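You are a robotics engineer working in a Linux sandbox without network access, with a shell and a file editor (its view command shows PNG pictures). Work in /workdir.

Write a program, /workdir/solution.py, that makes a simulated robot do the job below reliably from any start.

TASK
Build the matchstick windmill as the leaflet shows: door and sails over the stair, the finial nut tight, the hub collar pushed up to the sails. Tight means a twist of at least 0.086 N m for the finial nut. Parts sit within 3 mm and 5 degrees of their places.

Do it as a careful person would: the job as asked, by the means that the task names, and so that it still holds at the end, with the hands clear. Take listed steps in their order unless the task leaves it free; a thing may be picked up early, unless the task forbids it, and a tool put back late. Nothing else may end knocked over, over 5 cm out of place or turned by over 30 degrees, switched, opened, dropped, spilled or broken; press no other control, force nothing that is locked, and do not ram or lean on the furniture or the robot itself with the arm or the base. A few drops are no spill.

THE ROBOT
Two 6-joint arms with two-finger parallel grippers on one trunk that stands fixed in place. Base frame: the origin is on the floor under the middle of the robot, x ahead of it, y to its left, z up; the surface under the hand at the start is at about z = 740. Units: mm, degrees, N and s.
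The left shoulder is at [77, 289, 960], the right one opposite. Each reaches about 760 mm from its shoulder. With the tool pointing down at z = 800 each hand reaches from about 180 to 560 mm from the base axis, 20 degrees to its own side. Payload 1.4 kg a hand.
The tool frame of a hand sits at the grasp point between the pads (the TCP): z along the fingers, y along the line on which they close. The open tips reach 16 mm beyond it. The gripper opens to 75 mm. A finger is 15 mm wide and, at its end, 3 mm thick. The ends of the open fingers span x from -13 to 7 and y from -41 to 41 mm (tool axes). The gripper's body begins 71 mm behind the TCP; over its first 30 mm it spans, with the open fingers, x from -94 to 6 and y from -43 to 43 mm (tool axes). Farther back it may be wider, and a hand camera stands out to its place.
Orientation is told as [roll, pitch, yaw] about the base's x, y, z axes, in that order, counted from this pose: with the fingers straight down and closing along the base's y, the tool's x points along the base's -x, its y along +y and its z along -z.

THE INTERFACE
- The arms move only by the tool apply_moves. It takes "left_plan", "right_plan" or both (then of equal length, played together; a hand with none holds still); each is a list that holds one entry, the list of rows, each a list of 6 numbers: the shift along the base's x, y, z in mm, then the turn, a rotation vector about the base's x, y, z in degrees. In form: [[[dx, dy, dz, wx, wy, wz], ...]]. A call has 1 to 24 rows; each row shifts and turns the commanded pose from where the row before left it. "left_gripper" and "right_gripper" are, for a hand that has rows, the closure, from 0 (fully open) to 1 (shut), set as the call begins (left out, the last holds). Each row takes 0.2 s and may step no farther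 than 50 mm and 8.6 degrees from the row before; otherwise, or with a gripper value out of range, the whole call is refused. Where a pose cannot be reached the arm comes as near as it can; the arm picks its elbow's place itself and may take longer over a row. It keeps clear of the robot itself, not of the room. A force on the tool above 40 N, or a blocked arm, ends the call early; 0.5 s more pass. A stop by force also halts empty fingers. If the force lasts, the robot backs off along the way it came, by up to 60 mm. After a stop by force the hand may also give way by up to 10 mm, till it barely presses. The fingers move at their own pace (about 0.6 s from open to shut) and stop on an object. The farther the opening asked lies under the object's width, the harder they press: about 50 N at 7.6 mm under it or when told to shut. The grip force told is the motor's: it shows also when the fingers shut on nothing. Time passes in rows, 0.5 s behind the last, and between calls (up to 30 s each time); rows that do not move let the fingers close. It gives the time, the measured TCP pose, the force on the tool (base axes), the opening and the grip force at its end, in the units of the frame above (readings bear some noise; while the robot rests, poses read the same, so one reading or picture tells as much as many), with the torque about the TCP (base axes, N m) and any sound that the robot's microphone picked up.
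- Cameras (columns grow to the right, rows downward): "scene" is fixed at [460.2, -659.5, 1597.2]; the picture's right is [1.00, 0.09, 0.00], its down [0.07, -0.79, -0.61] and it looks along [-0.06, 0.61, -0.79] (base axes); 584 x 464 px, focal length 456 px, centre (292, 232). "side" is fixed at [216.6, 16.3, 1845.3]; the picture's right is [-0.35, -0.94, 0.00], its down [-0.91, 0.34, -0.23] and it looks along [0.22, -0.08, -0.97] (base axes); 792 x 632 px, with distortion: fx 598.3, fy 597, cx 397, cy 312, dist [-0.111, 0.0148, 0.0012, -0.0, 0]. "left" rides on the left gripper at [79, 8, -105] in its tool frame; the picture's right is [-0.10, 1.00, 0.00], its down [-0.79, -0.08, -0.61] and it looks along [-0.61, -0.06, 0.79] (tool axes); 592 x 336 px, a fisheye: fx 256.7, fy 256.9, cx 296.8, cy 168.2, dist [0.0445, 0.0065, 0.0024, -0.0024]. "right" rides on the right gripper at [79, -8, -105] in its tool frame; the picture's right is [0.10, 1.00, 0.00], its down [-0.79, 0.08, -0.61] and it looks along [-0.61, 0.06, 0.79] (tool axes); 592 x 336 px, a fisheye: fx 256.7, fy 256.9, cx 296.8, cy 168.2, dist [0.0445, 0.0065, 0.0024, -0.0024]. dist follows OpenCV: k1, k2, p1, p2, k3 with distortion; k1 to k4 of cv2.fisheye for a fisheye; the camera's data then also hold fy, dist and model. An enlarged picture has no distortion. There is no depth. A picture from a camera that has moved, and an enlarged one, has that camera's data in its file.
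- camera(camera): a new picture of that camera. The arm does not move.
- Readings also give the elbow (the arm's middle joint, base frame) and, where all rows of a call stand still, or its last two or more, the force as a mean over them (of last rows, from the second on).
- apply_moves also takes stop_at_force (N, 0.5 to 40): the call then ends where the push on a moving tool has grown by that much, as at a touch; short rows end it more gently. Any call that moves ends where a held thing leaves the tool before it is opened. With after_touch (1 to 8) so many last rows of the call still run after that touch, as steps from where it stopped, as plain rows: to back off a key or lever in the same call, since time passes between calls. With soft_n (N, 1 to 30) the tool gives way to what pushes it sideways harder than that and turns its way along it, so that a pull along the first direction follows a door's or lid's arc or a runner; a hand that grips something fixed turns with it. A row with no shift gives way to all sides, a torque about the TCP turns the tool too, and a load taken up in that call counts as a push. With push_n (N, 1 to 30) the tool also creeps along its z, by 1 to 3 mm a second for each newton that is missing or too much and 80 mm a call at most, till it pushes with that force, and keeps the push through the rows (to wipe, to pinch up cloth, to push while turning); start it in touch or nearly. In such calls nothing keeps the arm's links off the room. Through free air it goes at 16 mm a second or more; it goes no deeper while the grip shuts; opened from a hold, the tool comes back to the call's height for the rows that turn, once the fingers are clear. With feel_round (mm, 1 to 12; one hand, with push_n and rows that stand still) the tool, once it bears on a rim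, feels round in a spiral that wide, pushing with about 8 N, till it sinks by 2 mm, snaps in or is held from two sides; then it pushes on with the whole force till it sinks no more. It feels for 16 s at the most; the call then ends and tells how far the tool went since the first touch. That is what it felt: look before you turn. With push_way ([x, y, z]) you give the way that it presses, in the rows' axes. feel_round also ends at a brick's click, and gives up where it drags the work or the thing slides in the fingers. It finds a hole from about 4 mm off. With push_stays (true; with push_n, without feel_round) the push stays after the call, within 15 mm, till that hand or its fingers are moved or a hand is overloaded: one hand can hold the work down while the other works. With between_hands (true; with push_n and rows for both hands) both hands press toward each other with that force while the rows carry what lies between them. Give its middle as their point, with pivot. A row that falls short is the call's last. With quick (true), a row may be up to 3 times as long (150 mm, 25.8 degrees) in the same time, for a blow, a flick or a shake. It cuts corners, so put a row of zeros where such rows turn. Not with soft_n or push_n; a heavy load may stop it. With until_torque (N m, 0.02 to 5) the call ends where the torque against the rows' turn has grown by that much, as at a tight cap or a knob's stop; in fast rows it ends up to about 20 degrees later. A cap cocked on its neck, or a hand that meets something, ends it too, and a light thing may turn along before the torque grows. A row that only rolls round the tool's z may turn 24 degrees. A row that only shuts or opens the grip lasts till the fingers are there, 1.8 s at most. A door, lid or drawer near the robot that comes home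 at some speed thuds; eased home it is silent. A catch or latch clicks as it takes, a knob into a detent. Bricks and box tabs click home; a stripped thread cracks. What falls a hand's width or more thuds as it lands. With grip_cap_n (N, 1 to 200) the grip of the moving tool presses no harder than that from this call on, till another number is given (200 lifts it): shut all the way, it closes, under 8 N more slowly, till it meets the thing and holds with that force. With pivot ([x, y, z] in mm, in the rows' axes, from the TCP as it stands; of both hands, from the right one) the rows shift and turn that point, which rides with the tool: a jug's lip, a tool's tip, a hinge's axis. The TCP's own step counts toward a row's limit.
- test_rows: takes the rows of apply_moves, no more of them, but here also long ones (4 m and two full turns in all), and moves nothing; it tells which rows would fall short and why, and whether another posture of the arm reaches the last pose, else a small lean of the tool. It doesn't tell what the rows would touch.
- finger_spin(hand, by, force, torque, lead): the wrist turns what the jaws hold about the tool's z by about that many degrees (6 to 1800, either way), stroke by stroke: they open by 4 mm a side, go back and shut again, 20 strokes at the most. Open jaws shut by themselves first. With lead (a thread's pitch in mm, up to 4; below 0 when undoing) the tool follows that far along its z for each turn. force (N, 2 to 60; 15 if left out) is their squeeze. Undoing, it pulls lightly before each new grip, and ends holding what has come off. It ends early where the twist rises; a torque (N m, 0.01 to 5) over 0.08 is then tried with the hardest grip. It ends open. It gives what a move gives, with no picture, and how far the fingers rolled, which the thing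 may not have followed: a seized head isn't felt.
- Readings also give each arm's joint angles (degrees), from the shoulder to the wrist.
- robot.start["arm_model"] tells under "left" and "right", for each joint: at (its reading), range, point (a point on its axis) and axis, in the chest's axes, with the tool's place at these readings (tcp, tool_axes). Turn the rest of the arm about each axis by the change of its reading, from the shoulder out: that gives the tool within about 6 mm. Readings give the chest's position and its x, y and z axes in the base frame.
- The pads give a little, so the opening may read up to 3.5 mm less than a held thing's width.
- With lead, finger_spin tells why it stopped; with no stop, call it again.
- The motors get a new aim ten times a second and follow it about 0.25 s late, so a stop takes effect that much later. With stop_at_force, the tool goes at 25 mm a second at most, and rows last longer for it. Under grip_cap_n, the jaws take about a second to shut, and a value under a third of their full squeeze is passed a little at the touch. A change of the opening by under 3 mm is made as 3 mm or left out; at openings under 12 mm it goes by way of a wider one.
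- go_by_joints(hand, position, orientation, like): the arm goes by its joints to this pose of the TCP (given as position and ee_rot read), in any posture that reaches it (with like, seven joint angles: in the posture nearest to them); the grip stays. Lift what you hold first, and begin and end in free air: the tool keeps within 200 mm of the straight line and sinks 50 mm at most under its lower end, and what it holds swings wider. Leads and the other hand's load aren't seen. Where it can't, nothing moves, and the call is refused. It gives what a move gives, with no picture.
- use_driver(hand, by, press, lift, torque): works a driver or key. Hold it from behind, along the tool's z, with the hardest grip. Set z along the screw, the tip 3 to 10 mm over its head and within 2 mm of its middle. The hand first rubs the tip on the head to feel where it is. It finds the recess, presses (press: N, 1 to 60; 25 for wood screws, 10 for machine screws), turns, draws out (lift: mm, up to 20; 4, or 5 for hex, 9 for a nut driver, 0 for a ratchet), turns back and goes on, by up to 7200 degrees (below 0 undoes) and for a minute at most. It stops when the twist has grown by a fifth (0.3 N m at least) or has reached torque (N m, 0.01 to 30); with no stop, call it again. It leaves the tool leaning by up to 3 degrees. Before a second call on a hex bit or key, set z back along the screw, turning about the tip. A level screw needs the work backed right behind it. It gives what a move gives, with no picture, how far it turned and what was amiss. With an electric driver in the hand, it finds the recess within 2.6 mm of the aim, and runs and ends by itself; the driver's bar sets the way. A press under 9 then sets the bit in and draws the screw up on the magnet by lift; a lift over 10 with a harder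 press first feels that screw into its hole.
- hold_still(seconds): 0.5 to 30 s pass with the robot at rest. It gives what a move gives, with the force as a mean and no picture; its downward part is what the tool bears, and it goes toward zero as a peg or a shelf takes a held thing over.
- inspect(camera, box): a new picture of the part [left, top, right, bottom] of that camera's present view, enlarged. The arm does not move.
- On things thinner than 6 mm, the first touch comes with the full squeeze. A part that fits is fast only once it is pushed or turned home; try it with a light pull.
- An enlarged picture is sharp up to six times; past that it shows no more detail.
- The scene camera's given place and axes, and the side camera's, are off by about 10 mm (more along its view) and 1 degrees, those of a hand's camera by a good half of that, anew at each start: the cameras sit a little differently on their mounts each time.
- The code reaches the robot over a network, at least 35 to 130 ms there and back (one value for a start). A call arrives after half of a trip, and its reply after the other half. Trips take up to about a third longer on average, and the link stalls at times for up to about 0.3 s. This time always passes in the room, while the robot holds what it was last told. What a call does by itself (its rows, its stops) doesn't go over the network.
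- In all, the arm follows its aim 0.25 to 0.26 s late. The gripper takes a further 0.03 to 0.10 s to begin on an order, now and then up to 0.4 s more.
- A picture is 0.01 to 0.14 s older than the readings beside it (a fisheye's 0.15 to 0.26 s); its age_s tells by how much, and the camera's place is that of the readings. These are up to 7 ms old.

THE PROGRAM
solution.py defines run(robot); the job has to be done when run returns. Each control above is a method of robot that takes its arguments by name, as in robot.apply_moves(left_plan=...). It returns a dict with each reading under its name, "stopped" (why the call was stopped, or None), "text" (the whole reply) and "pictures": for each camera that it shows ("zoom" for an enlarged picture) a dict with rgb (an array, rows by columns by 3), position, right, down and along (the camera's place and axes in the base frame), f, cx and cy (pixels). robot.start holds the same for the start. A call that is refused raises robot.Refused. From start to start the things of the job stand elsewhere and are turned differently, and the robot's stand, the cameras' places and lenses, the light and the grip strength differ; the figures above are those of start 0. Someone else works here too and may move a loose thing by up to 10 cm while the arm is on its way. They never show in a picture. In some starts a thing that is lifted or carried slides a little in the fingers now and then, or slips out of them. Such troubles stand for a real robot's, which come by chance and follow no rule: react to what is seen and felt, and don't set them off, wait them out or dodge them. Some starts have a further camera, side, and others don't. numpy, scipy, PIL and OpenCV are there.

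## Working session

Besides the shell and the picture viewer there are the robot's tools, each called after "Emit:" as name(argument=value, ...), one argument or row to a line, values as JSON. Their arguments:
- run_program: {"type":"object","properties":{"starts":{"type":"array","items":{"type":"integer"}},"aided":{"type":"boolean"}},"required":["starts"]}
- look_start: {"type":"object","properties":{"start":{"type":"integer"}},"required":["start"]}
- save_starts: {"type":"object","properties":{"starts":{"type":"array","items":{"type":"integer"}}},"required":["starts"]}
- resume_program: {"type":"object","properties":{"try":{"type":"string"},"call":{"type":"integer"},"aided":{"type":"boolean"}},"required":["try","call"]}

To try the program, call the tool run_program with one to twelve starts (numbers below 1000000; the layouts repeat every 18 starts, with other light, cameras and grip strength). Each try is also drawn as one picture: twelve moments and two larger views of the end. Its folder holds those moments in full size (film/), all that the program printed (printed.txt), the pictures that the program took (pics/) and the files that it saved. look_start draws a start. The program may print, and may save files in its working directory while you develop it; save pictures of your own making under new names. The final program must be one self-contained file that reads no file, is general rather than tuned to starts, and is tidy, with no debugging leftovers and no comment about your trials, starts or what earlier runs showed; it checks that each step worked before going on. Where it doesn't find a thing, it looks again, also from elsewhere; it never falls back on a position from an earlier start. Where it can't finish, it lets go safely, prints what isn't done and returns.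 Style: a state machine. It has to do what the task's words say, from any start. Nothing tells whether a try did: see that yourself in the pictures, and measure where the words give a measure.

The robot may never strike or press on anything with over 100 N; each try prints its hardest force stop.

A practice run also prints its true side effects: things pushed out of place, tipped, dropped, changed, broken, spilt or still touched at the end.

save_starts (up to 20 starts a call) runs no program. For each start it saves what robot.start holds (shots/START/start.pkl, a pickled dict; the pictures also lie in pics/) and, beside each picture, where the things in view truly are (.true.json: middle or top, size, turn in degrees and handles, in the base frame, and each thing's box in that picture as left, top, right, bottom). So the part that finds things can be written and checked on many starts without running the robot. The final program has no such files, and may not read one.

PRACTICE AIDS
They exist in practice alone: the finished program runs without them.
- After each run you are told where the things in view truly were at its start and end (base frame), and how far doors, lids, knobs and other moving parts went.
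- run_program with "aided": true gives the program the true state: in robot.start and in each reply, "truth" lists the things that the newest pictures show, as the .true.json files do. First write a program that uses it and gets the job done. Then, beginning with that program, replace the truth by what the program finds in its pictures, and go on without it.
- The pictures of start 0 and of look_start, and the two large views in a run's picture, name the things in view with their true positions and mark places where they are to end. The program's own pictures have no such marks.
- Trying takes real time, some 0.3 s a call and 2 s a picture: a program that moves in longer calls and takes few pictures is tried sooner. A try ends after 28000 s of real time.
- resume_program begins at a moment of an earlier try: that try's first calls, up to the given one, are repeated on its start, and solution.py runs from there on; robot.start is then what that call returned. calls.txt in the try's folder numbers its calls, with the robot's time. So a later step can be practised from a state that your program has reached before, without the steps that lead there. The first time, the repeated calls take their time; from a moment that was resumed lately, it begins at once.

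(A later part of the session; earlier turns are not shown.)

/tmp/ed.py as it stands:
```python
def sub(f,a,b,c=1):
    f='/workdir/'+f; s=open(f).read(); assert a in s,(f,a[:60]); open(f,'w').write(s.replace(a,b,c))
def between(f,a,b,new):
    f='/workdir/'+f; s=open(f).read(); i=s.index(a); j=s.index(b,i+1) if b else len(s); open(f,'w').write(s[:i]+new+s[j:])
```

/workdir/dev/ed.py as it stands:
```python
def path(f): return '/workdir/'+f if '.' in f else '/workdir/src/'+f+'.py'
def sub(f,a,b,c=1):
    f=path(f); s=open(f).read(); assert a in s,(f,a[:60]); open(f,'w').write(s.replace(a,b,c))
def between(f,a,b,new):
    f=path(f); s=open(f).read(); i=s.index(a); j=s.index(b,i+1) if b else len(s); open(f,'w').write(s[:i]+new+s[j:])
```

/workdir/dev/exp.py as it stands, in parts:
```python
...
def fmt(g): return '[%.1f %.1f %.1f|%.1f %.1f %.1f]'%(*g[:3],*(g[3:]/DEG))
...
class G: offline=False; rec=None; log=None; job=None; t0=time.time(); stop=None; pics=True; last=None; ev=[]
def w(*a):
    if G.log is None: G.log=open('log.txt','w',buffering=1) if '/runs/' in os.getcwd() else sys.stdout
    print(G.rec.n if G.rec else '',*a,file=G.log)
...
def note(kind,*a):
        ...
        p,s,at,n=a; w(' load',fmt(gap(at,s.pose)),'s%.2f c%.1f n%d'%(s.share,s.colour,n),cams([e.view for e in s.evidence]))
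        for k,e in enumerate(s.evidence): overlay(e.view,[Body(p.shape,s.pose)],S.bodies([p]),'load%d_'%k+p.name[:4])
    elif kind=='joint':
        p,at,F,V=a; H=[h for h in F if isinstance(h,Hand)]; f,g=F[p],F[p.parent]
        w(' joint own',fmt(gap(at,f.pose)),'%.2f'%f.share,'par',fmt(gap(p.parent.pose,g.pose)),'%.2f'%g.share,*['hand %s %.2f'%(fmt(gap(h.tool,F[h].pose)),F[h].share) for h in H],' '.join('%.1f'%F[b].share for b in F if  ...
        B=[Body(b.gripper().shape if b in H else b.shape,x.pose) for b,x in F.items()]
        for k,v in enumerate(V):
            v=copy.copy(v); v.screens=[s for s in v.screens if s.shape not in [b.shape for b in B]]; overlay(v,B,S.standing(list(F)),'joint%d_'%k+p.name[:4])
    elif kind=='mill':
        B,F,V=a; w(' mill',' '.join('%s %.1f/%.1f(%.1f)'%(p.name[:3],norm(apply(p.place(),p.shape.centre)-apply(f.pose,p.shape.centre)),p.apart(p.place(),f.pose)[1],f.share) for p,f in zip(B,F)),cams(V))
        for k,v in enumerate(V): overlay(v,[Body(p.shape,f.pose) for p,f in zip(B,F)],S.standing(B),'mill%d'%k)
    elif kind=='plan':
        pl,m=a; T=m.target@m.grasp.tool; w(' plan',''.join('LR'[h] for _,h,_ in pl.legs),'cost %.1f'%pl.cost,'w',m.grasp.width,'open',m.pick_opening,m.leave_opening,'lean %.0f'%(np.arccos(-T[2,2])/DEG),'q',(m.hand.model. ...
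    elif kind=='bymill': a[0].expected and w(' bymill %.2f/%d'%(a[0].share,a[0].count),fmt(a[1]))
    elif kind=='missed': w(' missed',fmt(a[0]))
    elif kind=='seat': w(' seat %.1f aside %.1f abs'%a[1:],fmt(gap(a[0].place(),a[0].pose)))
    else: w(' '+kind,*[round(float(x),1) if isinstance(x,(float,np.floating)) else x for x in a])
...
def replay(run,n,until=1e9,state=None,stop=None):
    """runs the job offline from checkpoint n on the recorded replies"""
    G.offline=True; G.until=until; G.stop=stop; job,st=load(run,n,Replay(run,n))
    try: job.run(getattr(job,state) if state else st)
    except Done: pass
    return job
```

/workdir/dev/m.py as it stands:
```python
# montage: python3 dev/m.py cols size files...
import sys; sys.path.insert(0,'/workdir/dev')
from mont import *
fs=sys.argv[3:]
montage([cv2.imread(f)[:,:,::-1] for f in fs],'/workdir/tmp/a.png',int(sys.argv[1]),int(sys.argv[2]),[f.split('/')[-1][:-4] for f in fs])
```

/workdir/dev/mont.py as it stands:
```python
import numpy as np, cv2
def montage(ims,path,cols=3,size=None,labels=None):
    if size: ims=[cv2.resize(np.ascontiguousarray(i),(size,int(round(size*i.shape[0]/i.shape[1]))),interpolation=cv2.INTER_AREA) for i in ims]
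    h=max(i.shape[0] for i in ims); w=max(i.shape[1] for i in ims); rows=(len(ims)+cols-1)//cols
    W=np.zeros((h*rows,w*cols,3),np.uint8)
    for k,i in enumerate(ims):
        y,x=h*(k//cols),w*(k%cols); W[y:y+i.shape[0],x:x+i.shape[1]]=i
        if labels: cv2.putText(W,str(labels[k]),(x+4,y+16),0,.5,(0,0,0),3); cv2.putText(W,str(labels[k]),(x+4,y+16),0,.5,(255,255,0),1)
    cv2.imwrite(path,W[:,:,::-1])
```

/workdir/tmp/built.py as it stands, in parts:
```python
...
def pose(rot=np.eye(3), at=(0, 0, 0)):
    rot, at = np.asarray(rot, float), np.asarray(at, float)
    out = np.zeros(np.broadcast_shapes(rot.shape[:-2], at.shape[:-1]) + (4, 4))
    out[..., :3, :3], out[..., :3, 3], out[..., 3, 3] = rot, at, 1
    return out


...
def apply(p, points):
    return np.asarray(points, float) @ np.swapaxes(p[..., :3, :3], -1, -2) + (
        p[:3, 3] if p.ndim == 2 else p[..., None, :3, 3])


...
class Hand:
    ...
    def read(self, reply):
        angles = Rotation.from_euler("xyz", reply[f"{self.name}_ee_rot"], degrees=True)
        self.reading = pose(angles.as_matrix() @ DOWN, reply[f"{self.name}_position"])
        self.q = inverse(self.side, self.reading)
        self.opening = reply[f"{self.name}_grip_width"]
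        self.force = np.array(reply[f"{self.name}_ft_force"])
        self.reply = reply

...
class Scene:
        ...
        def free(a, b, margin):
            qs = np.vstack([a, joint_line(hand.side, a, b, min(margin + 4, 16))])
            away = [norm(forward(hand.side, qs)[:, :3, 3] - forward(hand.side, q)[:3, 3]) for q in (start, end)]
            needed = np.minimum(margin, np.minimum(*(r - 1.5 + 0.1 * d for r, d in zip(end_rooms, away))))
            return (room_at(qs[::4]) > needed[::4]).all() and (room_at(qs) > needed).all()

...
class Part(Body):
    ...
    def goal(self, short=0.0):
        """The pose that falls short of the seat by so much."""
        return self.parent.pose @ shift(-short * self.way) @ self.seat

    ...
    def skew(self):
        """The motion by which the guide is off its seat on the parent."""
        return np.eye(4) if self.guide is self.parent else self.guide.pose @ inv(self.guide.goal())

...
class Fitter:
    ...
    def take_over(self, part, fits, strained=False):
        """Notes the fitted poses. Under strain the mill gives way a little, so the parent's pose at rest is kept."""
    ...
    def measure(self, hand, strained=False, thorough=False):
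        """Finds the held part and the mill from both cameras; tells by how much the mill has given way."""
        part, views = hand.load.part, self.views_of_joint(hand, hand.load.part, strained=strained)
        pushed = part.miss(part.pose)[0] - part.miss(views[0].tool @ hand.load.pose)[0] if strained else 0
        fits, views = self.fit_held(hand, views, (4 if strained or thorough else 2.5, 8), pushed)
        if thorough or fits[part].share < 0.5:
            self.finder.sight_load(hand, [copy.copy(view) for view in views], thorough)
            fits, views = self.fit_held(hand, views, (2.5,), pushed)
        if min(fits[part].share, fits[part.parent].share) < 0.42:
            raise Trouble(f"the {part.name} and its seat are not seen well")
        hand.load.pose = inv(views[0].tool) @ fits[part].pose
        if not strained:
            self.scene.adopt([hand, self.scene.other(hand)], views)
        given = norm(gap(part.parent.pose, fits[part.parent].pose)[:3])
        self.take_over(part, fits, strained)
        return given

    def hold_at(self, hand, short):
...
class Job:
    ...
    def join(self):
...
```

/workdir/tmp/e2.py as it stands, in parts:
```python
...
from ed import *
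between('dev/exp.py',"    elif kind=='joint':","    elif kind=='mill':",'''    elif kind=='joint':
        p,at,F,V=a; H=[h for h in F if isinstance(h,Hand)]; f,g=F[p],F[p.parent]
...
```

```bash
cd /workdir; grep -n "== locate wind shaft" runs/041_start45/log.txt | head -1; awk '/== locate wind shaft/{f=1} f' runs/041_start45/log.txt | grep -v -E "joint own|== (make_room|plan)" | cut -c1-170 | head -150
```

```text
417:639 == locate wind shaft 1991s
639 == locate wind shaft 1991s
639  plan L cost 6.9 w 16 open 26 32 lean 40 q [ 28.  13. 108.  23. 108.  17.]
639 == take wind shaft 1991s
644  confirm [-0.1 0.1 -0.0|-0.0 0.1 0.0] s0.91 c1.6 cam 0.84/199
645  missed [2.8 3.4 1.5|-0.5 -0.1 -0.2]
646  closed 15.3 16
648  load [-0.3 0.3 -1.8|0.6 0.5 -0.2] s0.79 c1.5 n1 cam 0.83/261
648  plan L cost 4.0 w 16 open None 32 lean 41 q [ 28.  13. 108.  23. 108.  17.]
648 == present wind shaft 2005s
654  load [-1.1 -0.0 0.2|-0.4 -0.3 0.0] s0.69 c2.3 n1 cam 0.93/13 0.88/246
654 == join wind shaft 2018s
661  peck 0 3.6 [ 1.  -0.5 -0.2]
663  entered 0.7 [ 1.  -0.5 -0.2]
681  peck 1 3.0 [-0.8 -1.1 -0.3]
683  entered -0.3 [-0.8 -1.1 -0.3]
693  peck 2 2.8 [-0.4  0.2 -0.2]
695  entered 0.5 [-0.4  0.2 -0.2]
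708  peck 3 2.6 [ 0.3 -0.3 -0.3]
710  entered 0.9 [ 0.3 -0.3 -0.3]
720  peck 4 3.7 [ 1.1 -1.3  0.3]
722  entered 0.9 [ 1.1 -1.3  0.3]
735  peck 5 3.2 [ 0.7 -0.4  0.5]
737  entered 0.5 [ 0.7 -0.4  0.5]
749  peck 6 3.2 [ 0.9 -1.2  0.6]
751  entered 1.0 [ 0.9 -1.2  0.6]
760  peck 7 1.7 [ 1.1 -1.3  0.5]
762  entered 0.2 [ 1.1 -1.3  0.5]
762 !! the wind shaft does not go on enter<join<run
762 == recover wind shaft 2183s
767  plan L cost 6.5 w 16 open None 32 lean 42 q [ 30.  16. 104.  26. 113.  22.]
767 == present wind shaft 2196s
772  load [-0.2 -0.2 0.2|-0.0 -0.5 -0.9] s0.68 c2.3 n1 cam 0.12/1 0.88/208
772 == join wind shaft 2204s
780  peck 0 3.4 [ 2.  -1.2  1.5]
782  entered 0.5 [ 2.  -1.2  1.5]
800  peck 1 1.4 [ 0.  -0.1 -0.9]
802  entered 1.0 [ 0.  -0.1 -0.9]
816  peck 2 1.7 [-0.1  0.5  0.2]
818  entered -0.3 [-0.1  0.5  0.2]
828  peck 3 2.0 [-0.8  1.1 -0.3]
830  entered -0.3 [-0.8  1.1 -0.3]
842  peck 4 1.3 [ 0.7 -0.3 -0.3]
844  entered 0.2 [ 0.7 -0.3 -0.3]
854  peck 5 2.5 [ 0.8 -0.2  0. ]
856  entered -0.6 [ 0.8 -0.2  0. ]
873  peck 6 2.4 [ 0.3  0.  -0.3]
875  entered -0.4 [ 0.3  0.  -0.3]
884  peck 7 1.3 [ 0.  -0.3 -1. ]
886  entered 0.1 [ 0.  -0.3 -1. ]
886 !! the wind shaft does not go on enter<join<run
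886 == recover wind shaft 2382s
891  plan L cost 12.9 w 16 open None 32 lean 41 q [ 31.  17. 102.  29. 115.  25.]
891 == present wind shaft 2396s
896  load [1.4 -0.8 2.0|-1.9 -0.3 -2.2] s0.48 c2.1 n5 cam 0.93/13 0.86/204
896 == join wind shaft 2407s
907  peck 0 3.4 [ 2.1 -0.9  0.5]
909  entered 0.6 [ 2.1 -0.9  0.5]
915  peck 1 2.7 [ 0.1 -0.7  0.3]
917  entered 1.0 [ 0.1 -0.7  0.3]
923  peck 2 3.8 [-0.2  0.5  0.4]
925  entered -0.1 [-0.2  0.5  0.4]
932  peck 3 3.5 [ 0.  -0.7  0.3]
934  entered -0.3 [ 0.  -0.7  0.3]
942  peck 4 2.3 [-0.3  0.4 -0.4]
944  entered 0.4 [-0.3  0.4 -0.4]
949  peck 5 2.8 [ 0.8 -0.5 -0.3]
951  entered -0.3 [ 0.8 -0.5 -0.3]
956  peck 6 2.3 [-0.2  0.7 -0.2]
958  entered -0.4 [-0.2  0.7 -0.2]
965  peck 7 2.3 [ 0.  -0.7  0. ]
967  entered -0.3 [ 0.  -0.7  0. ]
967 !! the wind shaft does not go on enter<join<run
967 == recover wind shaft 2544s
974  load [-0.4 -2.0 0.6|-0.8 0.2 -2.5] s0.79 c1.5 n5 cam 0.83/195
979  confirm [0.0 -0.8 -0.0|-0.0 0.1 -1.0] s0.95 c1.5 cam 0.78/126
979 == review wind shaft 2570s
984  mill sta 0.4/1.7(0.9) doo 0.6/1.1(0.9) wid 0.6/1.7(0.9) gal 1.0/2.5(0.7) med 0.9/5.0(1.0) nar 0.8/7.4(1.0) hea 0.8/10.6(0.9) roo 0.7/12.3(0.8) fin 1.4/0.3(0.8) tai 1
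984  yaws [-0.9  1.6  2.5  5.   7.4 10.6]
984 == straighten wind shaft 2581s
991  mill sta 0.7/2.3(0.7) doo 0.2/0.8(0.9) wid 0.6/0.9(0.8) gal 0.6/2.9(0.7) med 0.7/5.2(0.9) nar 0.7/8.0(1.0) hea 0.8/10.6(0.9) roo 0.9/11.7(0.8) fin 1.0/0.8(0.8) tai 8
993  closed 43.7 44
993  yaws [ 0.3  0.1  2.9  5.2  8.  10.6]
996  mill sta 0.8/2.3(0.7) doo 0.3/1.0(0.9) wid 0.8/1.4(0.8) gal 1.0/2.4(0.6) med 1.5/4.4(1.0) nar 2.0/5.3(1.0) hea 2.7/4.1(0.8) roo 2.8/6.4(0.8) fin 3.2/1.7(0.7) tai 4.6
996  yaws [0.6 0.  2.3 4.2 5.2 4. ]
999  mill sta 0.9/2.1(0.7) doo 0.3/1.0(0.9) wid 1.1/1.3(0.7) gal 1.3/2.3(0.6) med 1.7/2.4(0.9) nar 2.4/2.1(0.9) hea 3.3/1.5(0.8) roo 3.5/2.4(0.8) fin 3.9/6.2(0.8) tai 6.7
999  yaws [ 0.6 -0.2  2.2  2.1  1.8  0.6]
1003  mill sta 1.1/1.9(0.7) doo 0.4/0.9(0.9) wid 1.5/1.3(0.8) gal 1.0/1.8(0.6) med 1.2/1.8(0.9) nar 1.6/1.4(1.0) hea 2.0/0.5(1.0) roo 2.4/2.6(0.8) fin 1.6/6.4(0.8) tai 6.
1003 == review wind shaft 2637s
1010  mill sta 0.4/2.1(0.9) doo 0.6/1.3(1.0) wid 0.7/2.0(0.9) gal 1.0/1.2(0.8) med 1.2/1.8(1.0) nar 1.6/1.6(1.0) hea 2.1/0.7(0.8) roo 2.4/1.0(0.8) fin 2.5/7.2(0.7) tai 2.
1010  yaws [-1.   1.6  1.2  1.7  1.5 -0.3]
1010 == locate wind shaft 2651s
1010  plan L cost 8.0 w 16 open 32 32 lean 21 q [25. 29. 80. 54. 99. 18.]
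1010 == take wind shaft 2651s
1014  confirm [0.0 -0.0 0.0|-0.0 0.0 0.0] s0.00 c-2.5 cam 0.72/156
1014  seen wind shaft [ -70.1 -241.     8. ] up [-0.0, 1.0, 0.0] s0.95 c1.9 lead 11.7 n1
1014 !! the wind shaft lies otherwise than was thought confirm<take<take<run
1014 == recover wind shaft 2659s
1016 == locate wind shaft 2660s
1016  plan RL cost 23.1 w 16 open 32 32 lean 0 q [31. 47. 88. 43. 89. 66.]
1016 == take wind shaft 2662s
1021  confirm [0.3 0.1 0.0|-0.0 0.0 0.0] s0.98 c2.3 cam 0.60/83
1022  missed [0.2 0.3 -1.0|-0.3 0.2 0.0]
1023  closed 15.5 16
1025  load [-1.3 -0.3 0.1|-0.2 0.6 -0.1] s0.87 c1.1 n1 cam 0.68/154
1025  plan RL cost 22.2 w 16 open None 32 lean 1 q [31. 47. 88. 43. 89. 66.]
1025 == set_down wind shaft 2679s
1027  load [-0.2 0.2 0.6|0.2 0.3 -0.0] s0.82 c1.5 n1 cam 0.76/194
1032  confirm [-1.2 1.6 0.0|-0.0 -0.0 0.2] s0.99 c2.3 cam 0.69/101
1032 == locate wind shaft 2691s
1032  plan L cost 7.9 w 16 open 32 32 lean 21 q [25. 29. 80. 54. 99. 18.]
1032 == take wind shaft 2691s
1036  confirm [-0.2 0.1 -0.0|-0.0 0.1 -0.0] s0.99 c2.0 cam 0.82/185
1037  missed [2.0 1.1 0.9|-0.3 0.1 -0.2]
1038  closed 15.3 16
1040  load [-1.6 1.0 -1.5|0.2 -0.0 0.2] s0.77 c1.6 n1 cam 0.80/297
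1040  plan L cost 8.6 w 16 open None 32 lean 21 q [24. 29. 79. 54. 99. 18.]
1040 == present wind shaft 2702s
1045  load [0.0 0.5 4.5|-1.9 -0.1 -0.5] s0.47 c2.0 n5 cam 0.93/141 0.85/197
1045 !! the wind shaft and its seat are not seen well measure<present<present<run
1045 == recover wind shaft 2715s
1049  plan L cost 16.9 w 16 open None 32 lean 88 q [ -1.  43. 124. -70.  19.  79.]
1049 == present wind shaft 2724s
1055  load [-0.9 -2.3 0.2|0.3 0.2 -0.7] s0.82 c2.1 n1 cam 0.00/0 0.92/144
1055 == join wind shaft 2737s
1062  peck 0 4.7 [-0.6 -0.1  1. ]
1064  entered 3.9 [-0.6 -0.1  1. ]
1067  push 7.4 2.2 [-3.1 -0.8  2. ]
1070  push 7.7 7.9 [-3.5 -0.1  2.1]
1073  push 7.7 7.3 [-2.7  0.   2.5]
1076  push 7.7 6.6 [-3.4  0.4  2.3]
1077 == let_go wind shaft 2784s
1081  seat 7.3 aside 0.2 abs [-4.6 0.0 -1.9|-0.1 -3.4 -0.5]
1081 !! the wind shaft is not seen on its seat let_go<run
1081 == recover wind shaft 2789s
1083 == review wind shaft 2790s
1089  mill sta 0.4/2.5(0.9) doo 0.6/1.4(1.0) wid 0.7/0.9(0.9) gal 1.2/0.5(0.8) med 1.6/0.4(1.0) nar 1.9/0.7(1.0) hea 2.3/2.7(0.9) roo 2.8/1.0(0.8) fin 1.7/3.0(0.8) tai 4.
1089  yaws [-1.3  0.3 -0.4 -0.3 -0.6 -2.7]
1089 == straighten wind shaft 2802s
1096  mill sta 0.7/3.1(0.7) doo 0.4/1.2(0.8) wid 0.7/1.2(0.9) gal 1.4/0.6(0.6) med 1.6/0.7(0.9) nar 1.9/1.4(1.0) hea 2.6/2.4(0.9) roo 2.5/0.9(0.8) fin 2.2/2.6(0.8) tai 2.
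1098  closed 43.4 44
1098  yaws [-0.6 -0.8 -0.5 -0.6 -1.4 -2.4]
1101  mill sta 0.8/3.1(0.7) doo 0.4/1.0(0.9) wid 0.7/1.2(1.0) gal 1.0/0.4(0.6) med 1.6/0.4(0.9) nar 1.5/0.7(1.0) hea 1.9/1.3(0.9) roo 2.1/3.0(0.7) fin 1.9/5.8(0.7) tai 0.
1101  yaws [-0.7 -0.9 -0.3 -0.3 -0.6 -1.1]
1104  mill sta 0.8/2.9(0.7) doo 0.3/1.3(0.9) wid 0.7/1.1(1.0) gal 1.0/0.5(0.6) med 1.6/0.7(0.8) nar 1.6/0.9(0.9) hea 1.8/1.0(0.8) roo 2.3/3.5(0.8) fin 2.3/5.0(0.7) tai 1.
1104  yaws [-1.  -0.7 -0.2 -0.6 -0.8  0.9]
1108  mill sta 0.8/2.9(0.7) doo 0.3/1.4(1.0) wid 0.7/1.0(1.0) gal 0.9/0.5(0.6) med 1.6/0.6(0.9) nar 1.6/0.6(1.0) hea 1.5/1.8(0.8) roo 1.5/3.1(0.9) fin 1.6/5.4(0.8) tai 1.
1108 == review wind shaft 2852s
1115  mill sta 0.5/2.2(0.9) doo 0.6/1.5(0.9) wid 0.5/1.1(0.9) gal 1.3/0.4(0.8) med 1.5/0.5(1.0) nar 1.4/0.8(1.0) hea 1.2/1.4(0.8) roo 2.2/3.1(0.9) fin 1.9/5.7(0.7) tai 1.
1115 == locate wind shaft 2866s
1120  seat 6.8 aside 0.4 abs [-5.5 -1.8 -1.5|0.5 -3.1 3.9]
```

```bash
cd /workdir && cat > dev/sum.py <<'E'
import sys,re,glob
# compact summary: per part pecks, calls, final seat
for d in sorted(glob.glob(f'/workdir/runs/{sys.argv[1]}*')):
    L=open(d+'/log.txt').read().split('\n'); out=[]; cur=None; S={}
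    for l in L:
        m=re.match(r'(\d+) == (\w+) (.*) \d+s',l)
        if m and m[3]:
            cur=S.setdefault(m[3][:3]+m[3][4:5]*(m[3][:2]=='wi'),dict(p=0,t=0,seat='',push=0,n=int(m[1])))
        if cur is None: continue
        if ' peck ' in l: cur['p']+=1
        if ' push ' in l: cur['push']+=1
        if ' !! ' in l: cur['t']+=1
        m=re.match(r'\d+  seat (\S+)',l)
        if m: cur['seat']=m[1]
    print(d.split('/')[-1][4:],' '.join('%s@%d:%d/%d%s(%s)'%(k,v['n'],v['p'],v['push'],'!'*min(v['t'],3),v['seat']) for k,v in S.items()))
E
python3 dev/sum.py 041; for s in 36 38 40 41 42; do echo "--- $s"; awk '/== present wind shaft/{f=1} /== locate red/{if(f)exit} f' runs/041_start$s/log.txt | grep -E "plan|peck|entered|push|seat|!!" | cut -c1-110 | head -16; done
```

```text
start36 sta@55:2/2(0.1) doo@99:1/1(0.0) wid @131:1/1(-0.3) gal@163:1/1!!!(-0.0) med@314:1/1(0.0) nar@346:1/1(0.2) hea@379:2/1(0.4) roo@423:1/1(0.1) fin@464:2/0(5.9) tai@724:1/1(-0.3) win @763:6/2(0.5) red@876:0/0()
start38 sta@55:1/0!(0.2) doo@109:1/1(0.1) wid @141:1/1(-0.3) gal@173:1/1(0.0) med@208:1/1(-0.1) nar@237:1/1(0.1) hea@278:6/1(0.5) roo@364:1/1(0.2) fin@395:1/0!!!(6.4) tai@654:1/1(-0.4) win @693:4/3!!!(0.7) red@845:0/0!()
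start40 sta@58:1/0(0.1) doo@86:1/1(0.2) wid @121:2/1!!!(-0.2) gal@192:1/1(0.2) med@221:1/1(0.1) nar@255:1/1(0.2) hea@289:1/1(0.5) roo@318:1/1(0.1) fin@351:1/0(6.2) tai@550:1/1(-0.7) win @588:1/4!(1.9) red@669:4/5(0.5) blu@754:4/3(0.7) hub@832:9/1!!!()
start41 sta@55:2/2(0.1) doo@123:1/1(0.1) wid @153:2/3(-0.2) gal@205:1/1!!!(3.0) med@235:1/1(0.0) nar@269:2/1(0.3) hea@315:1/0(0.4) roo@344:1/2(-0.0) fin@382:1/0(6.4) tai@602:1/1(-0.3) win @655:17/5!(0.5) red@727:1/3!!!()
start42 sta@55:1/1(0.1) doo@102:3/1(0.1) wid @147:1/1(-0.4) gal@184:1/1(-0.1) med@220:1/1(-0.2) nar@251:2/1(0.2) hea@292:1/1(-0.0) roo@328:1/1(0.1) fin@371:2/0(6.0) tai@593:1/1(-0.4) win @654:6/4!(0.7) red@747:4/3(1.5) blu@834:6/3(1.1) hub@929:4/8!!!()
start45 sta@55:1/0(0.2) doo@80:1/1(0.1) wid @111:1/1(-0.2) gal@145:1/1(0.1) med@176:1/1(-0.2) nar@212:1/1(0.3) hea@244:1/0(0.2) roo@274:1/1(0.1) fin@305:1/0!(6.1) tai@582:1/1(-0.1) win @639:25/5!!!(0.4) red@1137:1/3(0.8) blu@1173:1/2(1.0) hub@1215:10/4!!!(4.1)
--- 36
784  peck 0 1.9 [-1.   0.4 -0.2]
786  entered 1.0 [-1.   0.4 -0.2]
802  peck 1 3.0 [-0.2 -0.3 -1.8]
804  entered 0.1 [-0.2 -0.3 -1.8]
813  peck 2 2.9 [ 1.1 -2.1  0.8]
815  entered 0.3 [ 1.1 -2.1  0.8]
831  peck 3 3.0 [ 0.8 -0.1 -0.8]
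833  entered 1.2 [ 0.8 -0.1 -0.8]
851  peck 4 2.2 [-1.   1.2 -0.7]
853  entered -0.4 [-1.   1.2 -0.7]
864  peck 5 2.6 [ 0.3 -1.3 -0.2]
866  entered 2.0 [ 0.3 -1.3 -0.2]
869  push 9.7 0.5 [-2.5  3.5 -0.1]
872  push 0.4 0.5 [-4.4  3.2 -1.3]
876  seat 0.5 aside 0.3 abs [0.8 1.5 -1.2|0.3 -1.8 -1.2]
--- 38
779  peck 0 4.6 [-1.1  0.  -0.5]
781  entered 0.8 [-1.1  0.  -0.5]
799  peck 1 2.2 [-2.6 -0.1  0. ]
801  entered -0.7 [-2.6 -0.1  0. ]
817  peck 2 2.4 [0.2 1.6 0.1]
819  entered 0.2 [0.2 1.6 0.1]
829  peck 3 4.4 [0.1 2.5 0.2]
831  entered 3.2 [0.1 2.5 0.2]
834  push 8.7 0.3 [-3.  -5.2 -1.6]
837  push 2.1 0.4 [-4.1 -5.  -2.2]
840  push 1.1 0.4 [-2.7 -5.  -1. ]
845  seat 0.7 aside 0.3 abs [0.7 -2.8 -0.3|0.4 -1.9 3.9]
--- 40
635 == plan wind shaft 1886s
635  plan L cost 6.2 w 16 open None 32 lean 41 q [ 50.  13. 106.  35. 122.  42.]
651  peck 0 5.9 [-0.9 -1.7  0.6]
653  entered 4.4 [-0.9 -1.7  0.6]
656  push 5.6 0.8 [-1.9  3.  -1.2]
659  push 2.7 3.8 [-2.8  3.5 -1.4]
662  push 1.6 1.4 [ 2.2 -2.8  0.7]
665  push 1.8 2.0 [-1.1  1.8 -1.3]
669  seat 1.9 aside 0.0 abs [-0.3 1.1 -1.2|0.2 -2.1 -0.3]
--- 41
677  peck 0 2.7 [-0.8 -0.9 -0.5]
679  entered 0.8 [-0.8 -0.9 -0.5]
688  peck 1 1.8 [-0.8 -0.9 -0.1]
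690  entered 0.7 [-0.8 -0.9 -0.1]
698  peck 2 3.1 [ 0.5 -0.8  0.2]
700  entered 1.2 [ 0.5 -0.8  0.2]
707  peck 3 2.2 [ 0.2 -1.3  1.3]
709  entered 0.6 [ 0.2 -1.3  1.3]
715  peck 4 2.8 [-0.1 -0.4 -0.4]
717  entered 2.2 [-0.1 -0.4 -0.4]
720  push 8.2 0.4 [-3.3  1.8 -0.3]
723  push 0.8 1.1 [-4.1  1.8  0.5]
727  seat 0.9 aside 0.2 abs [0.8 -0.6 -1.3|0.2 -1.9 0.3]
--- 42
675  peck 0 2.1 [-1.4  0.   1. ]
677  entered 1.1 [-1.4  0.   1. ]
688  peck 1 2.9 [ 0.2 -1.  -0.1]
690  entered 1.2 [ 0.2 -1.  -0.1]
699  peck 2 2.6 [1.4 0.5 0.2]
701  entered 1.1 [1.4 0.5 0.2]
707  peck 3 2.4 [-0.2 -0.1  0.9]
709  entered 0.9 [-0.2 -0.1  0.9]
715  peck 4 3.0 [ 1.  -0.5 -0.1]
717  entered 1.3 [ 1.  -0.5 -0.1]
728  peck 5 2.0 [0.2 0.  0. ]
730  entered 1.9 [0.2 0.  0. ]
733  push 9.8 1.0 [-3.3  1.1  0.1]
736  push 4.8 4.2 [-2.9  0.5  1.2]
739  push 1.0 0.8 [ 0.2 -2.3  4. ]
742  push 0.9 0.9 [-3.   0.9 -0.2]
```

```bash
cd /workdir && export OMP_NUM_THREADS=1 OPENBLAS_NUM_THREADS=1 && python3 - <<'E'
import re
s=open('dev/exp.py').read()
s=s.replace("""    elif kind=='mill':""","""    elif kind=='measured':
        p,st=a; R=p.parent.pose[:3,:3]; off=(apply(p.pose,p.mouth)-apply(p.skew()@p.goal(p.gate),p.mouth))@(p.skew()[:3,:3]@R); w('  rel%s'%('*' if st else ''),fmt(np.r_[off,gap(p.skew()@p.goal(),p.pose)[3:]]))
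    elif kind=='mill':""")
open('dev/exp.py','w').write(s)
import sys; sys.path.insert(0,'dev')
from ed import *
sub('l_work','''        self.take_over(part, fits, strained)
        return given''','''        self.take_over(part, fits, strained)
        note('measured', part, strained)  #dev
        return given''')
E
cat > dev/t33.py <<'E'
from exp import *
G.pics=len(sys.argv)>4
replay(sys.argv[1],int(sys.argv[2]),int(sys.argv[3]))
E
(python3 dev/t33.py 041_start45 654 762 > tmp/o1.txt 2>&1 &  python3 dev/t33.py 041_start42 $(ls runs/041_start42/ck | grep join | awk -F_ '$1>654{print $1+0; exit}') 745 > tmp/o2.txt 2>&1; wait); grep -E "rel|div" tmp/o1.txt | cut -c1-60 | paste - - ; echo;  grep -E "rel|div" tmp/o2.txt | cut -c1-60 | paste - -; grep "joint own" tmp/o1.txt | head -8 | cut -c1-170
```

```text
657   rel [-4.6 2.5 0.4|0.6 0.3 0.8]	663   rel* [0.7 0.7 0.6|-0.8 -4.5 0.1]
666   rel [-8.7 0.9 -3.4|-0.1 1.3 -1.9]	683   rel* [-0.3 -0.7 2.8|-0.9 -5.2 -2.8]
686   rel [-4.4 1.6 -1.6|0.3 0.3 -0.8]	695   rel* [0.5 1.1 0.7|-1.2 -4.3 -0.8]
698   rel [-5.5 -1.6 -0.1|-0.6 0.7 -0.6]	710   rel* [0.9 0.3 0.4|-1.2 -3.2 0.1]
713   rel [-5.4 -0.7 -3.5|-0.4 0.9 -0.8]	diverged at 720 apply_moves inspect

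672   rel [-7.9 0.3 -4.3|-0.3 0.9 1.1]	677   rel* [1.1 0.3 0.0|-0.7 -2.4 1.3]
680   rel [-7.8 0.3 1.3|-0.3 0.5 -1.1]	690   rel* [1.2 -0.2 0.2|-0.8 -3.7 -1.3]
693   rel [-5.6 0.8 -0.0|-0.1 -0.1 0.7]	701   rel* [1.1 0.4 0.2|-0.6 -3.6 0.9]
704   rel [-5.9 -1.6 -0.6|-0.2 0.4 -1.1]	diverged at 708 inspect apply_moves
657  joint own [0.4 0.5 1.4|-0.1 0.1 0.3] 0.75 par [-0.0 0.2 -0.0|-0.1 0.0 0.1] 0.95 hand [0.4 0.7 1.0|-0.0 0.1 -0.0] 0.74 1.0 0.8 0.6
663  joint own [0.4 0.3 0.5|-0.0 -0.2 0.4] 0.69 par [2.4 -0.2 0.9|0.5 3.2 1.2] 0.94 hand [0.3 0.4 0.8|-0.1 -0.2 0.1] 0.73 1.0 0.9 0.7
666  joint own [-0.6 0.3 0.1|-0.1 0.4 0.5] 0.71 par [0.7 -0.7 -0.0|0.1 -0.2 1.5] 0.97 hand [-0.2 0.5 0.5|-0.1 -0.2 0.3] 0.64 1.0 0.8 1.0
683  joint own [0.9 0.5 0.7|-0.1 -0.4 -0.0] 0.67 par [3.3 -0.4 1.0|0.4 2.8 1.4] 0.95 hand [0.7 0.4 -0.1|0.0 0.2 0.1] 0.73 1.0 1.0 1.0
686  joint own [-0.0 -0.8 -0.8|-0.2 0.4 0.1] 0.73 par [0.8 -0.1 0.0|-0.0 0.0 1.5] 0.98 hand [-0.1 -0.6 -0.3|-0.0 -0.2 -0.0] 0.70 1.0 0.9 0.6
695  joint own [0.6 1.0 0.5|-0.1 -0.3 -0.0] 0.71 par [2.3 -0.7 0.6|1.0 2.6 0.3] 0.92 hand [0.4 1.2 -0.0|-0.1 0.2 -0.1] 0.70 1.0 0.9 0.6
698  joint own [-0.4 -0.2 -0.2|-0.2 0.6 0.1] 0.71 par [0.0 -0.4 -0.0|-0.0 -0.0 0.6] 0.98 hand [-0.0 0.1 0.2|-0.0 -0.1 -0.0] 0.65 1.0 0.9 1.0
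710  joint own [0.5 0.2 0.3|-0.1 -0.2 -0.1] 0.74 par [1.8 -0.6 0.6|0.8 1.9 0.2] 0.92 hand [0.5 0.4 -0.3|-0.1 0.3 -0.1] 0.73 1.0 0.9 0.7
```

```bash
cd /workdir
for s in 40 42; do echo "--- $s"; awk '/== present hub/{f=1} f' runs/041_start$s/log.txt | grep -v -E "== (make_room|plan)" | sed -E 's/ cam .*//; s/ hand \[.*\] / h/' | cut -c1-135 | awk '/joint own/{n++; if(n>7) next} {print}' | head -52; done
```

```text
--- 40
859 == present hub collar 2398s
865  bymill 0.46/268 [3.2 -1.7 -0.9|-0.2 1.0 0.1]
865  joint own [-0.6 -0.2 1.0|0.0 -0.5 0.0] 0.74 par [0.2 0.8 -0.4|-0.1 -0.4 -0.2] 0.47 h0.66 1.0 0.0 0.0 0.6 0.6 0.7
865  joint own [-0.5 -0.2 0.9|0.1 -0.5 -0.1] 0.78 par [1.0 0.9 -0.4|0.2 -0.5 0.0] 0.64 h0.66 1.0 0.0 0.0 0.8 0.6 0.7
865  load [-0.1 -0.1 0.7|-0.0 -0.9 -0.2] s0.77 c1.0 n1
865  joint own [-0.7 -0.2 0.4|0.0 -0.2 -0.1] 0.78 par [0.8 0.4 -0.2|0.1 -0.4 -0.3] 0.66 h0.67 1.0 0.0 0.0 0.8 0.6 0.7
865 == join hub collar 2415s
868  joint own [0.7 0.0 0.0|0.1 -0.5 -0.1] 0.70 par [0.0 0.3 0.0|-0.3 0.4 0.5] 0.65 h0.60 1.0 0.0 0.0 0.8 0.6 0.6
874  peck 0 4.1 [-2.4 -1.3 -0.3]
876  joint own [-0.7 -0.2 0.2|0.0 -0.6 0.1] 0.64 par [-0.2 -0.3 -0.2|1.3 1.0 0.9] 0.76 h0.51 0.6 0.0 0.0 0.6 0.5 0.3
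876  entered 3.5 [-2.4 -1.3 -0.3]
879  joint own [-0.4 -0.1 -0.4|-0.0 -0.0 0.1] 0.62 par [6.3 0.8 0.6|0.3 4.2 -1.6] 0.64 h0.56 0.5 0.0 0.0 0.5 0.6 0.3
879  push 12.8 6.4 [-4.  -3.6  0.1]
882  joint own [0.0 0.1 0.8|0.0 -0.2 -0.1] 0.66 par [-0.1 -0.4 0.1|-1.2 0.1 -4.9] 0.17 h0.69 0.0 0.0 0.0 0.2 0.2 0.2
882 !! the hub collar and its seat are not seen well measure<push_home<join<run
882 == recover hub collar 2492s
887  plan R cost 7.6 w 22 open None 38 lean 23 q [ 52.  26.  85.  52. 107.  46.]
887 == present hub collar 2524s
893  bymill 0.29/235 [2.4 0.0 -0.5|0.1 -0.0 -0.1]
893  load [0.1 -0.0 0.5|0.1 -0.1 -0.1] s0.74 c0.7 n1
893 == join hub collar 2545s
901  peck 0 3.8 [0. 2. 0.]
903  entered -0.3 [0. 2. 0.]
910  peck 1 2.2 [ 0.  -0.1 -0.2]
912  entered -0.3 [ 0.  -0.1 -0.2]
920  peck 2 2.6 [ 0.5  2.  -0.4]
922  entered 0.3 [ 0.5  2.  -0.4]
930  peck 3 1.8 [ 0.   1.1 -0.5]
932  entered 0.0 [ 0.   1.1 -0.5]
944  peck 4 2.3 [-1.3  1.4 -0.7]
946  entered 0.4 [-1.3  1.4 -0.7]
955  peck 5 1.6 [-0.4  1.3 -0.9]
957  entered 0.5 [-0.4  1.3 -0.9]
966  peck 6 2.5 [-2.1 -0.4 -0.2]
968  entered 0.1 [-2.1 -0.4 -0.2]
975  peck 7 2.4 [ 0.6  2.  -0.4]
977  entered 1.0 [ 0.6  2.  -0.4]
977 !! the hub collar does not go on enter<join<run
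977 == recover hub collar 2979s
985  load [0.4 -0.0 -0.5|0.1 1.2 0.2] s0.76 c0.2 n1
986   <force> right [-5.1 -4.  19.8]
987   <force> right [-7.6 -5.5 24.5]
989   <apply_moves> heard: thud
990  confirm [0.4 0.6 0.0|-0.0 -0.0 -0.0] s0.13 c-2.2
990 !! the hub collar is not where it was confirm<set_down<recover<run
990 == recover hub collar 3049s
993 == locate hub collar 3051s
1093 !! the hub collar is not to be found search<locate<run
1093 == recover hub collar 3230s
1095 == locate hub collar 3231s
1195 !! the hub collar is not to be found search<locate<run
1195 == recover hub collar 3403s
--- 42
947 == present hub collar 2735s
953  joint own [-0.8 -0.2 -0.8|0.0 0.1 0.7] 0.63 par [1.8 0.8 0.5|-1.0 1.3 -2.3] 0.73 h0.46 0.6 0.0 0.0 0.4 0.5 0.2
953  load [-0.5 -0.1 -0.4|-0.3 0.4 1.4] s0.60 c-0.6 n5
953  joint own [0.1 0.1 -0.5|-0.0 0.1 -0.2] 0.65 par [-0.0 -0.6 0.2|-0.1 1.0 -11.9] 0.22 h0.44 0.3 0.0 0.0 0.4 0.3 0.3
953 !! the hub collar and its seat are not seen well measure<present<present<run
953 == recover hub collar 2761s
956  plan R cost 12.5 w 22 open None 38 lean 90 q [ 43.  52. 106. -70.  54.  93.]
956 == present hub collar 2787s
960  joint own [0.4 -0.8 0.4|0.1 0.1 -0.4] 0.68 par [0.1 1.6 0.1|-0.0 -0.3 -1.5] 0.94 h0.43 0.9 0.0 0.0 0.8 0.8 0.7
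960  load [0.6 0.3 0.3|0.1 0.2 -0.5] s0.69 c-0.1 n5
960  joint own [0.1 -0.2 -0.2|0.0 0.1 0.0] 0.69 par [0.2 1.1 -0.0|-0.1 -0.2 -1.6] 0.97 h0.40 0.9 0.0 0.0 0.8 0.8 0.7
960 == join hub collar 2797s
963  joint own [-0.1 0.4 -0.6|0.2 -0.2 0.4] 0.65 par [0.1 -0.2 0.2|-0.4 0.1 -0.5] 0.95 h0.42 1.0 0.0 0.0 0.7 0.7 0.7
967  peck 0 5.4 [-0.9  0.4  0.4]
969  joint own [-1.1 0.9 -0.4|-0.1 0.1 -0.1] 0.58 par [0.1 -0.0 0.2|0.1 -0.0 -0.4] 0.97 h0.40 1.0 0.0 0.0 0.7 0.7 0.6
969  entered 4.0 [-0.9  0.4  0.4]
972  joint own [-0.5 -0.1 0.2|-0.1 -0.2 -0.4] 0.56 par [5.4 2.1 1.2|-0.4 2.3 2.8] 0.85 h0.40 0.9 0.0 0.0 0.6 0.7 0.7
972  push 10.6 5.9 [-3.  -2.9  3.2]
975  push 10.5 7.4 [-2.8 -2.7  1.5]
978  load [0.4 -0.6 0.3|0.1 -0.1 -0.2] s0.57 c0.8 n5
978  push 11.2 8.0 [-2.9 -3.1  2. ]
978 !! the hub collar does not slide on push_home<join<run
978 == recover hub collar 2879s
985  load [0.1 0.4 -1.0|-1.0 0.6 0.3] s0.74 c-0.2 n5
990  confirm [1.4 -0.4 -0.0|-0.0 0.0 0.2] s0.84 c1.0
990 == review hub collar 2930s
995  mill sta 0.7/3.4(0.9) doo 0.4/1.6(1.0) wid 0.6/1.7(1.0) gal 0.9/1.2(0.8) med 1.4/0.8(1.0) nar 1.6/0.9(1.0) hea 2.0/1.2(0.9) roo 2.
995  yaws [ 1.6  1.5 -1.2 -0.8 -0.9 -1.2]
995 == locate hub collar 2942s
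995  plan L cost 3.4 w 22 open 38 38 lean 30 q [ 22.   1. 119.  34. 100.  22.]
995 == take hub collar 2943s
1000  confirm [-0.9 0.9 -0.1|0.0 -0.0 0.4] s0.82 c1.3
1001  missed [-0.5 1.0 0.2|-0.1 -0.1 1.0]
1002  closed 21.6 22
1004  load [-0.3 -0.5 0.2|1.4 -0.3 0.0] s0.67 c0.1 n5
1004  plan L cost 0.3 w 22 open None 38 lean 32 q [ 23.  -0. 121.  32. 101.  22.]
1004 == present hub collar 2959s
1010  load [-1.1 0.2 0.7|-0.3 -1.8 1.0] s0.59 c1.3 n5
1010 == join hub collar 2977s
1018  peck 0 2.9 [-0.7  0.  -1.3]
1020  entered 2.7 [-0.7  0.  -1.3]
1023  load [0.4 -0.0 -0.6|-0.1 2.2 0.4] s0.39 c-0.1 n5
1023 !! the hub collar is not seen in the hand sight_load<measure<push_home<join<run
1023 == recover hub collar 3016s
1028  plan L cost 1.0 w 22 open None 38 lean 30 q [ 22.   1. 118.  34. 100.  21.]
1028 == present hub collar 3055s
1033  load [-0.2 -0.0 0.3|-0.2 0.4 0.2] s0.51 c-0.3 n5
1033 !! the hub collar is not seen in the hand sight_load<measure<present<present<run
1033 == recover hub collar 3093s
1037  plan L cost 7.0 w 22 open None 38 lean 30 q [ 22.   2. 118.  34. 100.  20.]
1037 == present hub collar 3132s
1042  load [-0.0 -0.2 0.2|-0.3 -0.2 -0.2] s0.58 c-0.5 n5
```

```bash
cd /workdir && ls runs/041_start40/o | grep -E "^08(7[69]|82|93)" ; python3 dev/m.py 4 390 runs/041_start40/o/0876_joint0* runs/041_start40/o/0876_joint1* runs/041_start40/o/0882_joint0* runs/041_start40/o/0882_joint1* runs/041_start42/o/0969_joint0* runs/041_start42/o/0969_joint1* runs/041_start42/o/0978_joint0* runs/041_start42/o/0978_joint1* runs/041_start42/o/1020_joint0* runs/041_start42/o/1020_joint1* runs/041_start42/o/1023_joint0* runs/041_start42/o/1023_joint1*
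```

```text
0876_joint0_hub .jpg
0876_joint1_hub .jpg
0879_joint0_hub .jpg
0879_joint1_hub .jpg
0882_joint0_hub .jpg
0882_joint1_hub .jpg
0893_joint0_hub .jpg
0893_joint1_hub .jpg
0893_load0_hub .jpg
0893_load1_hub .jpg
```

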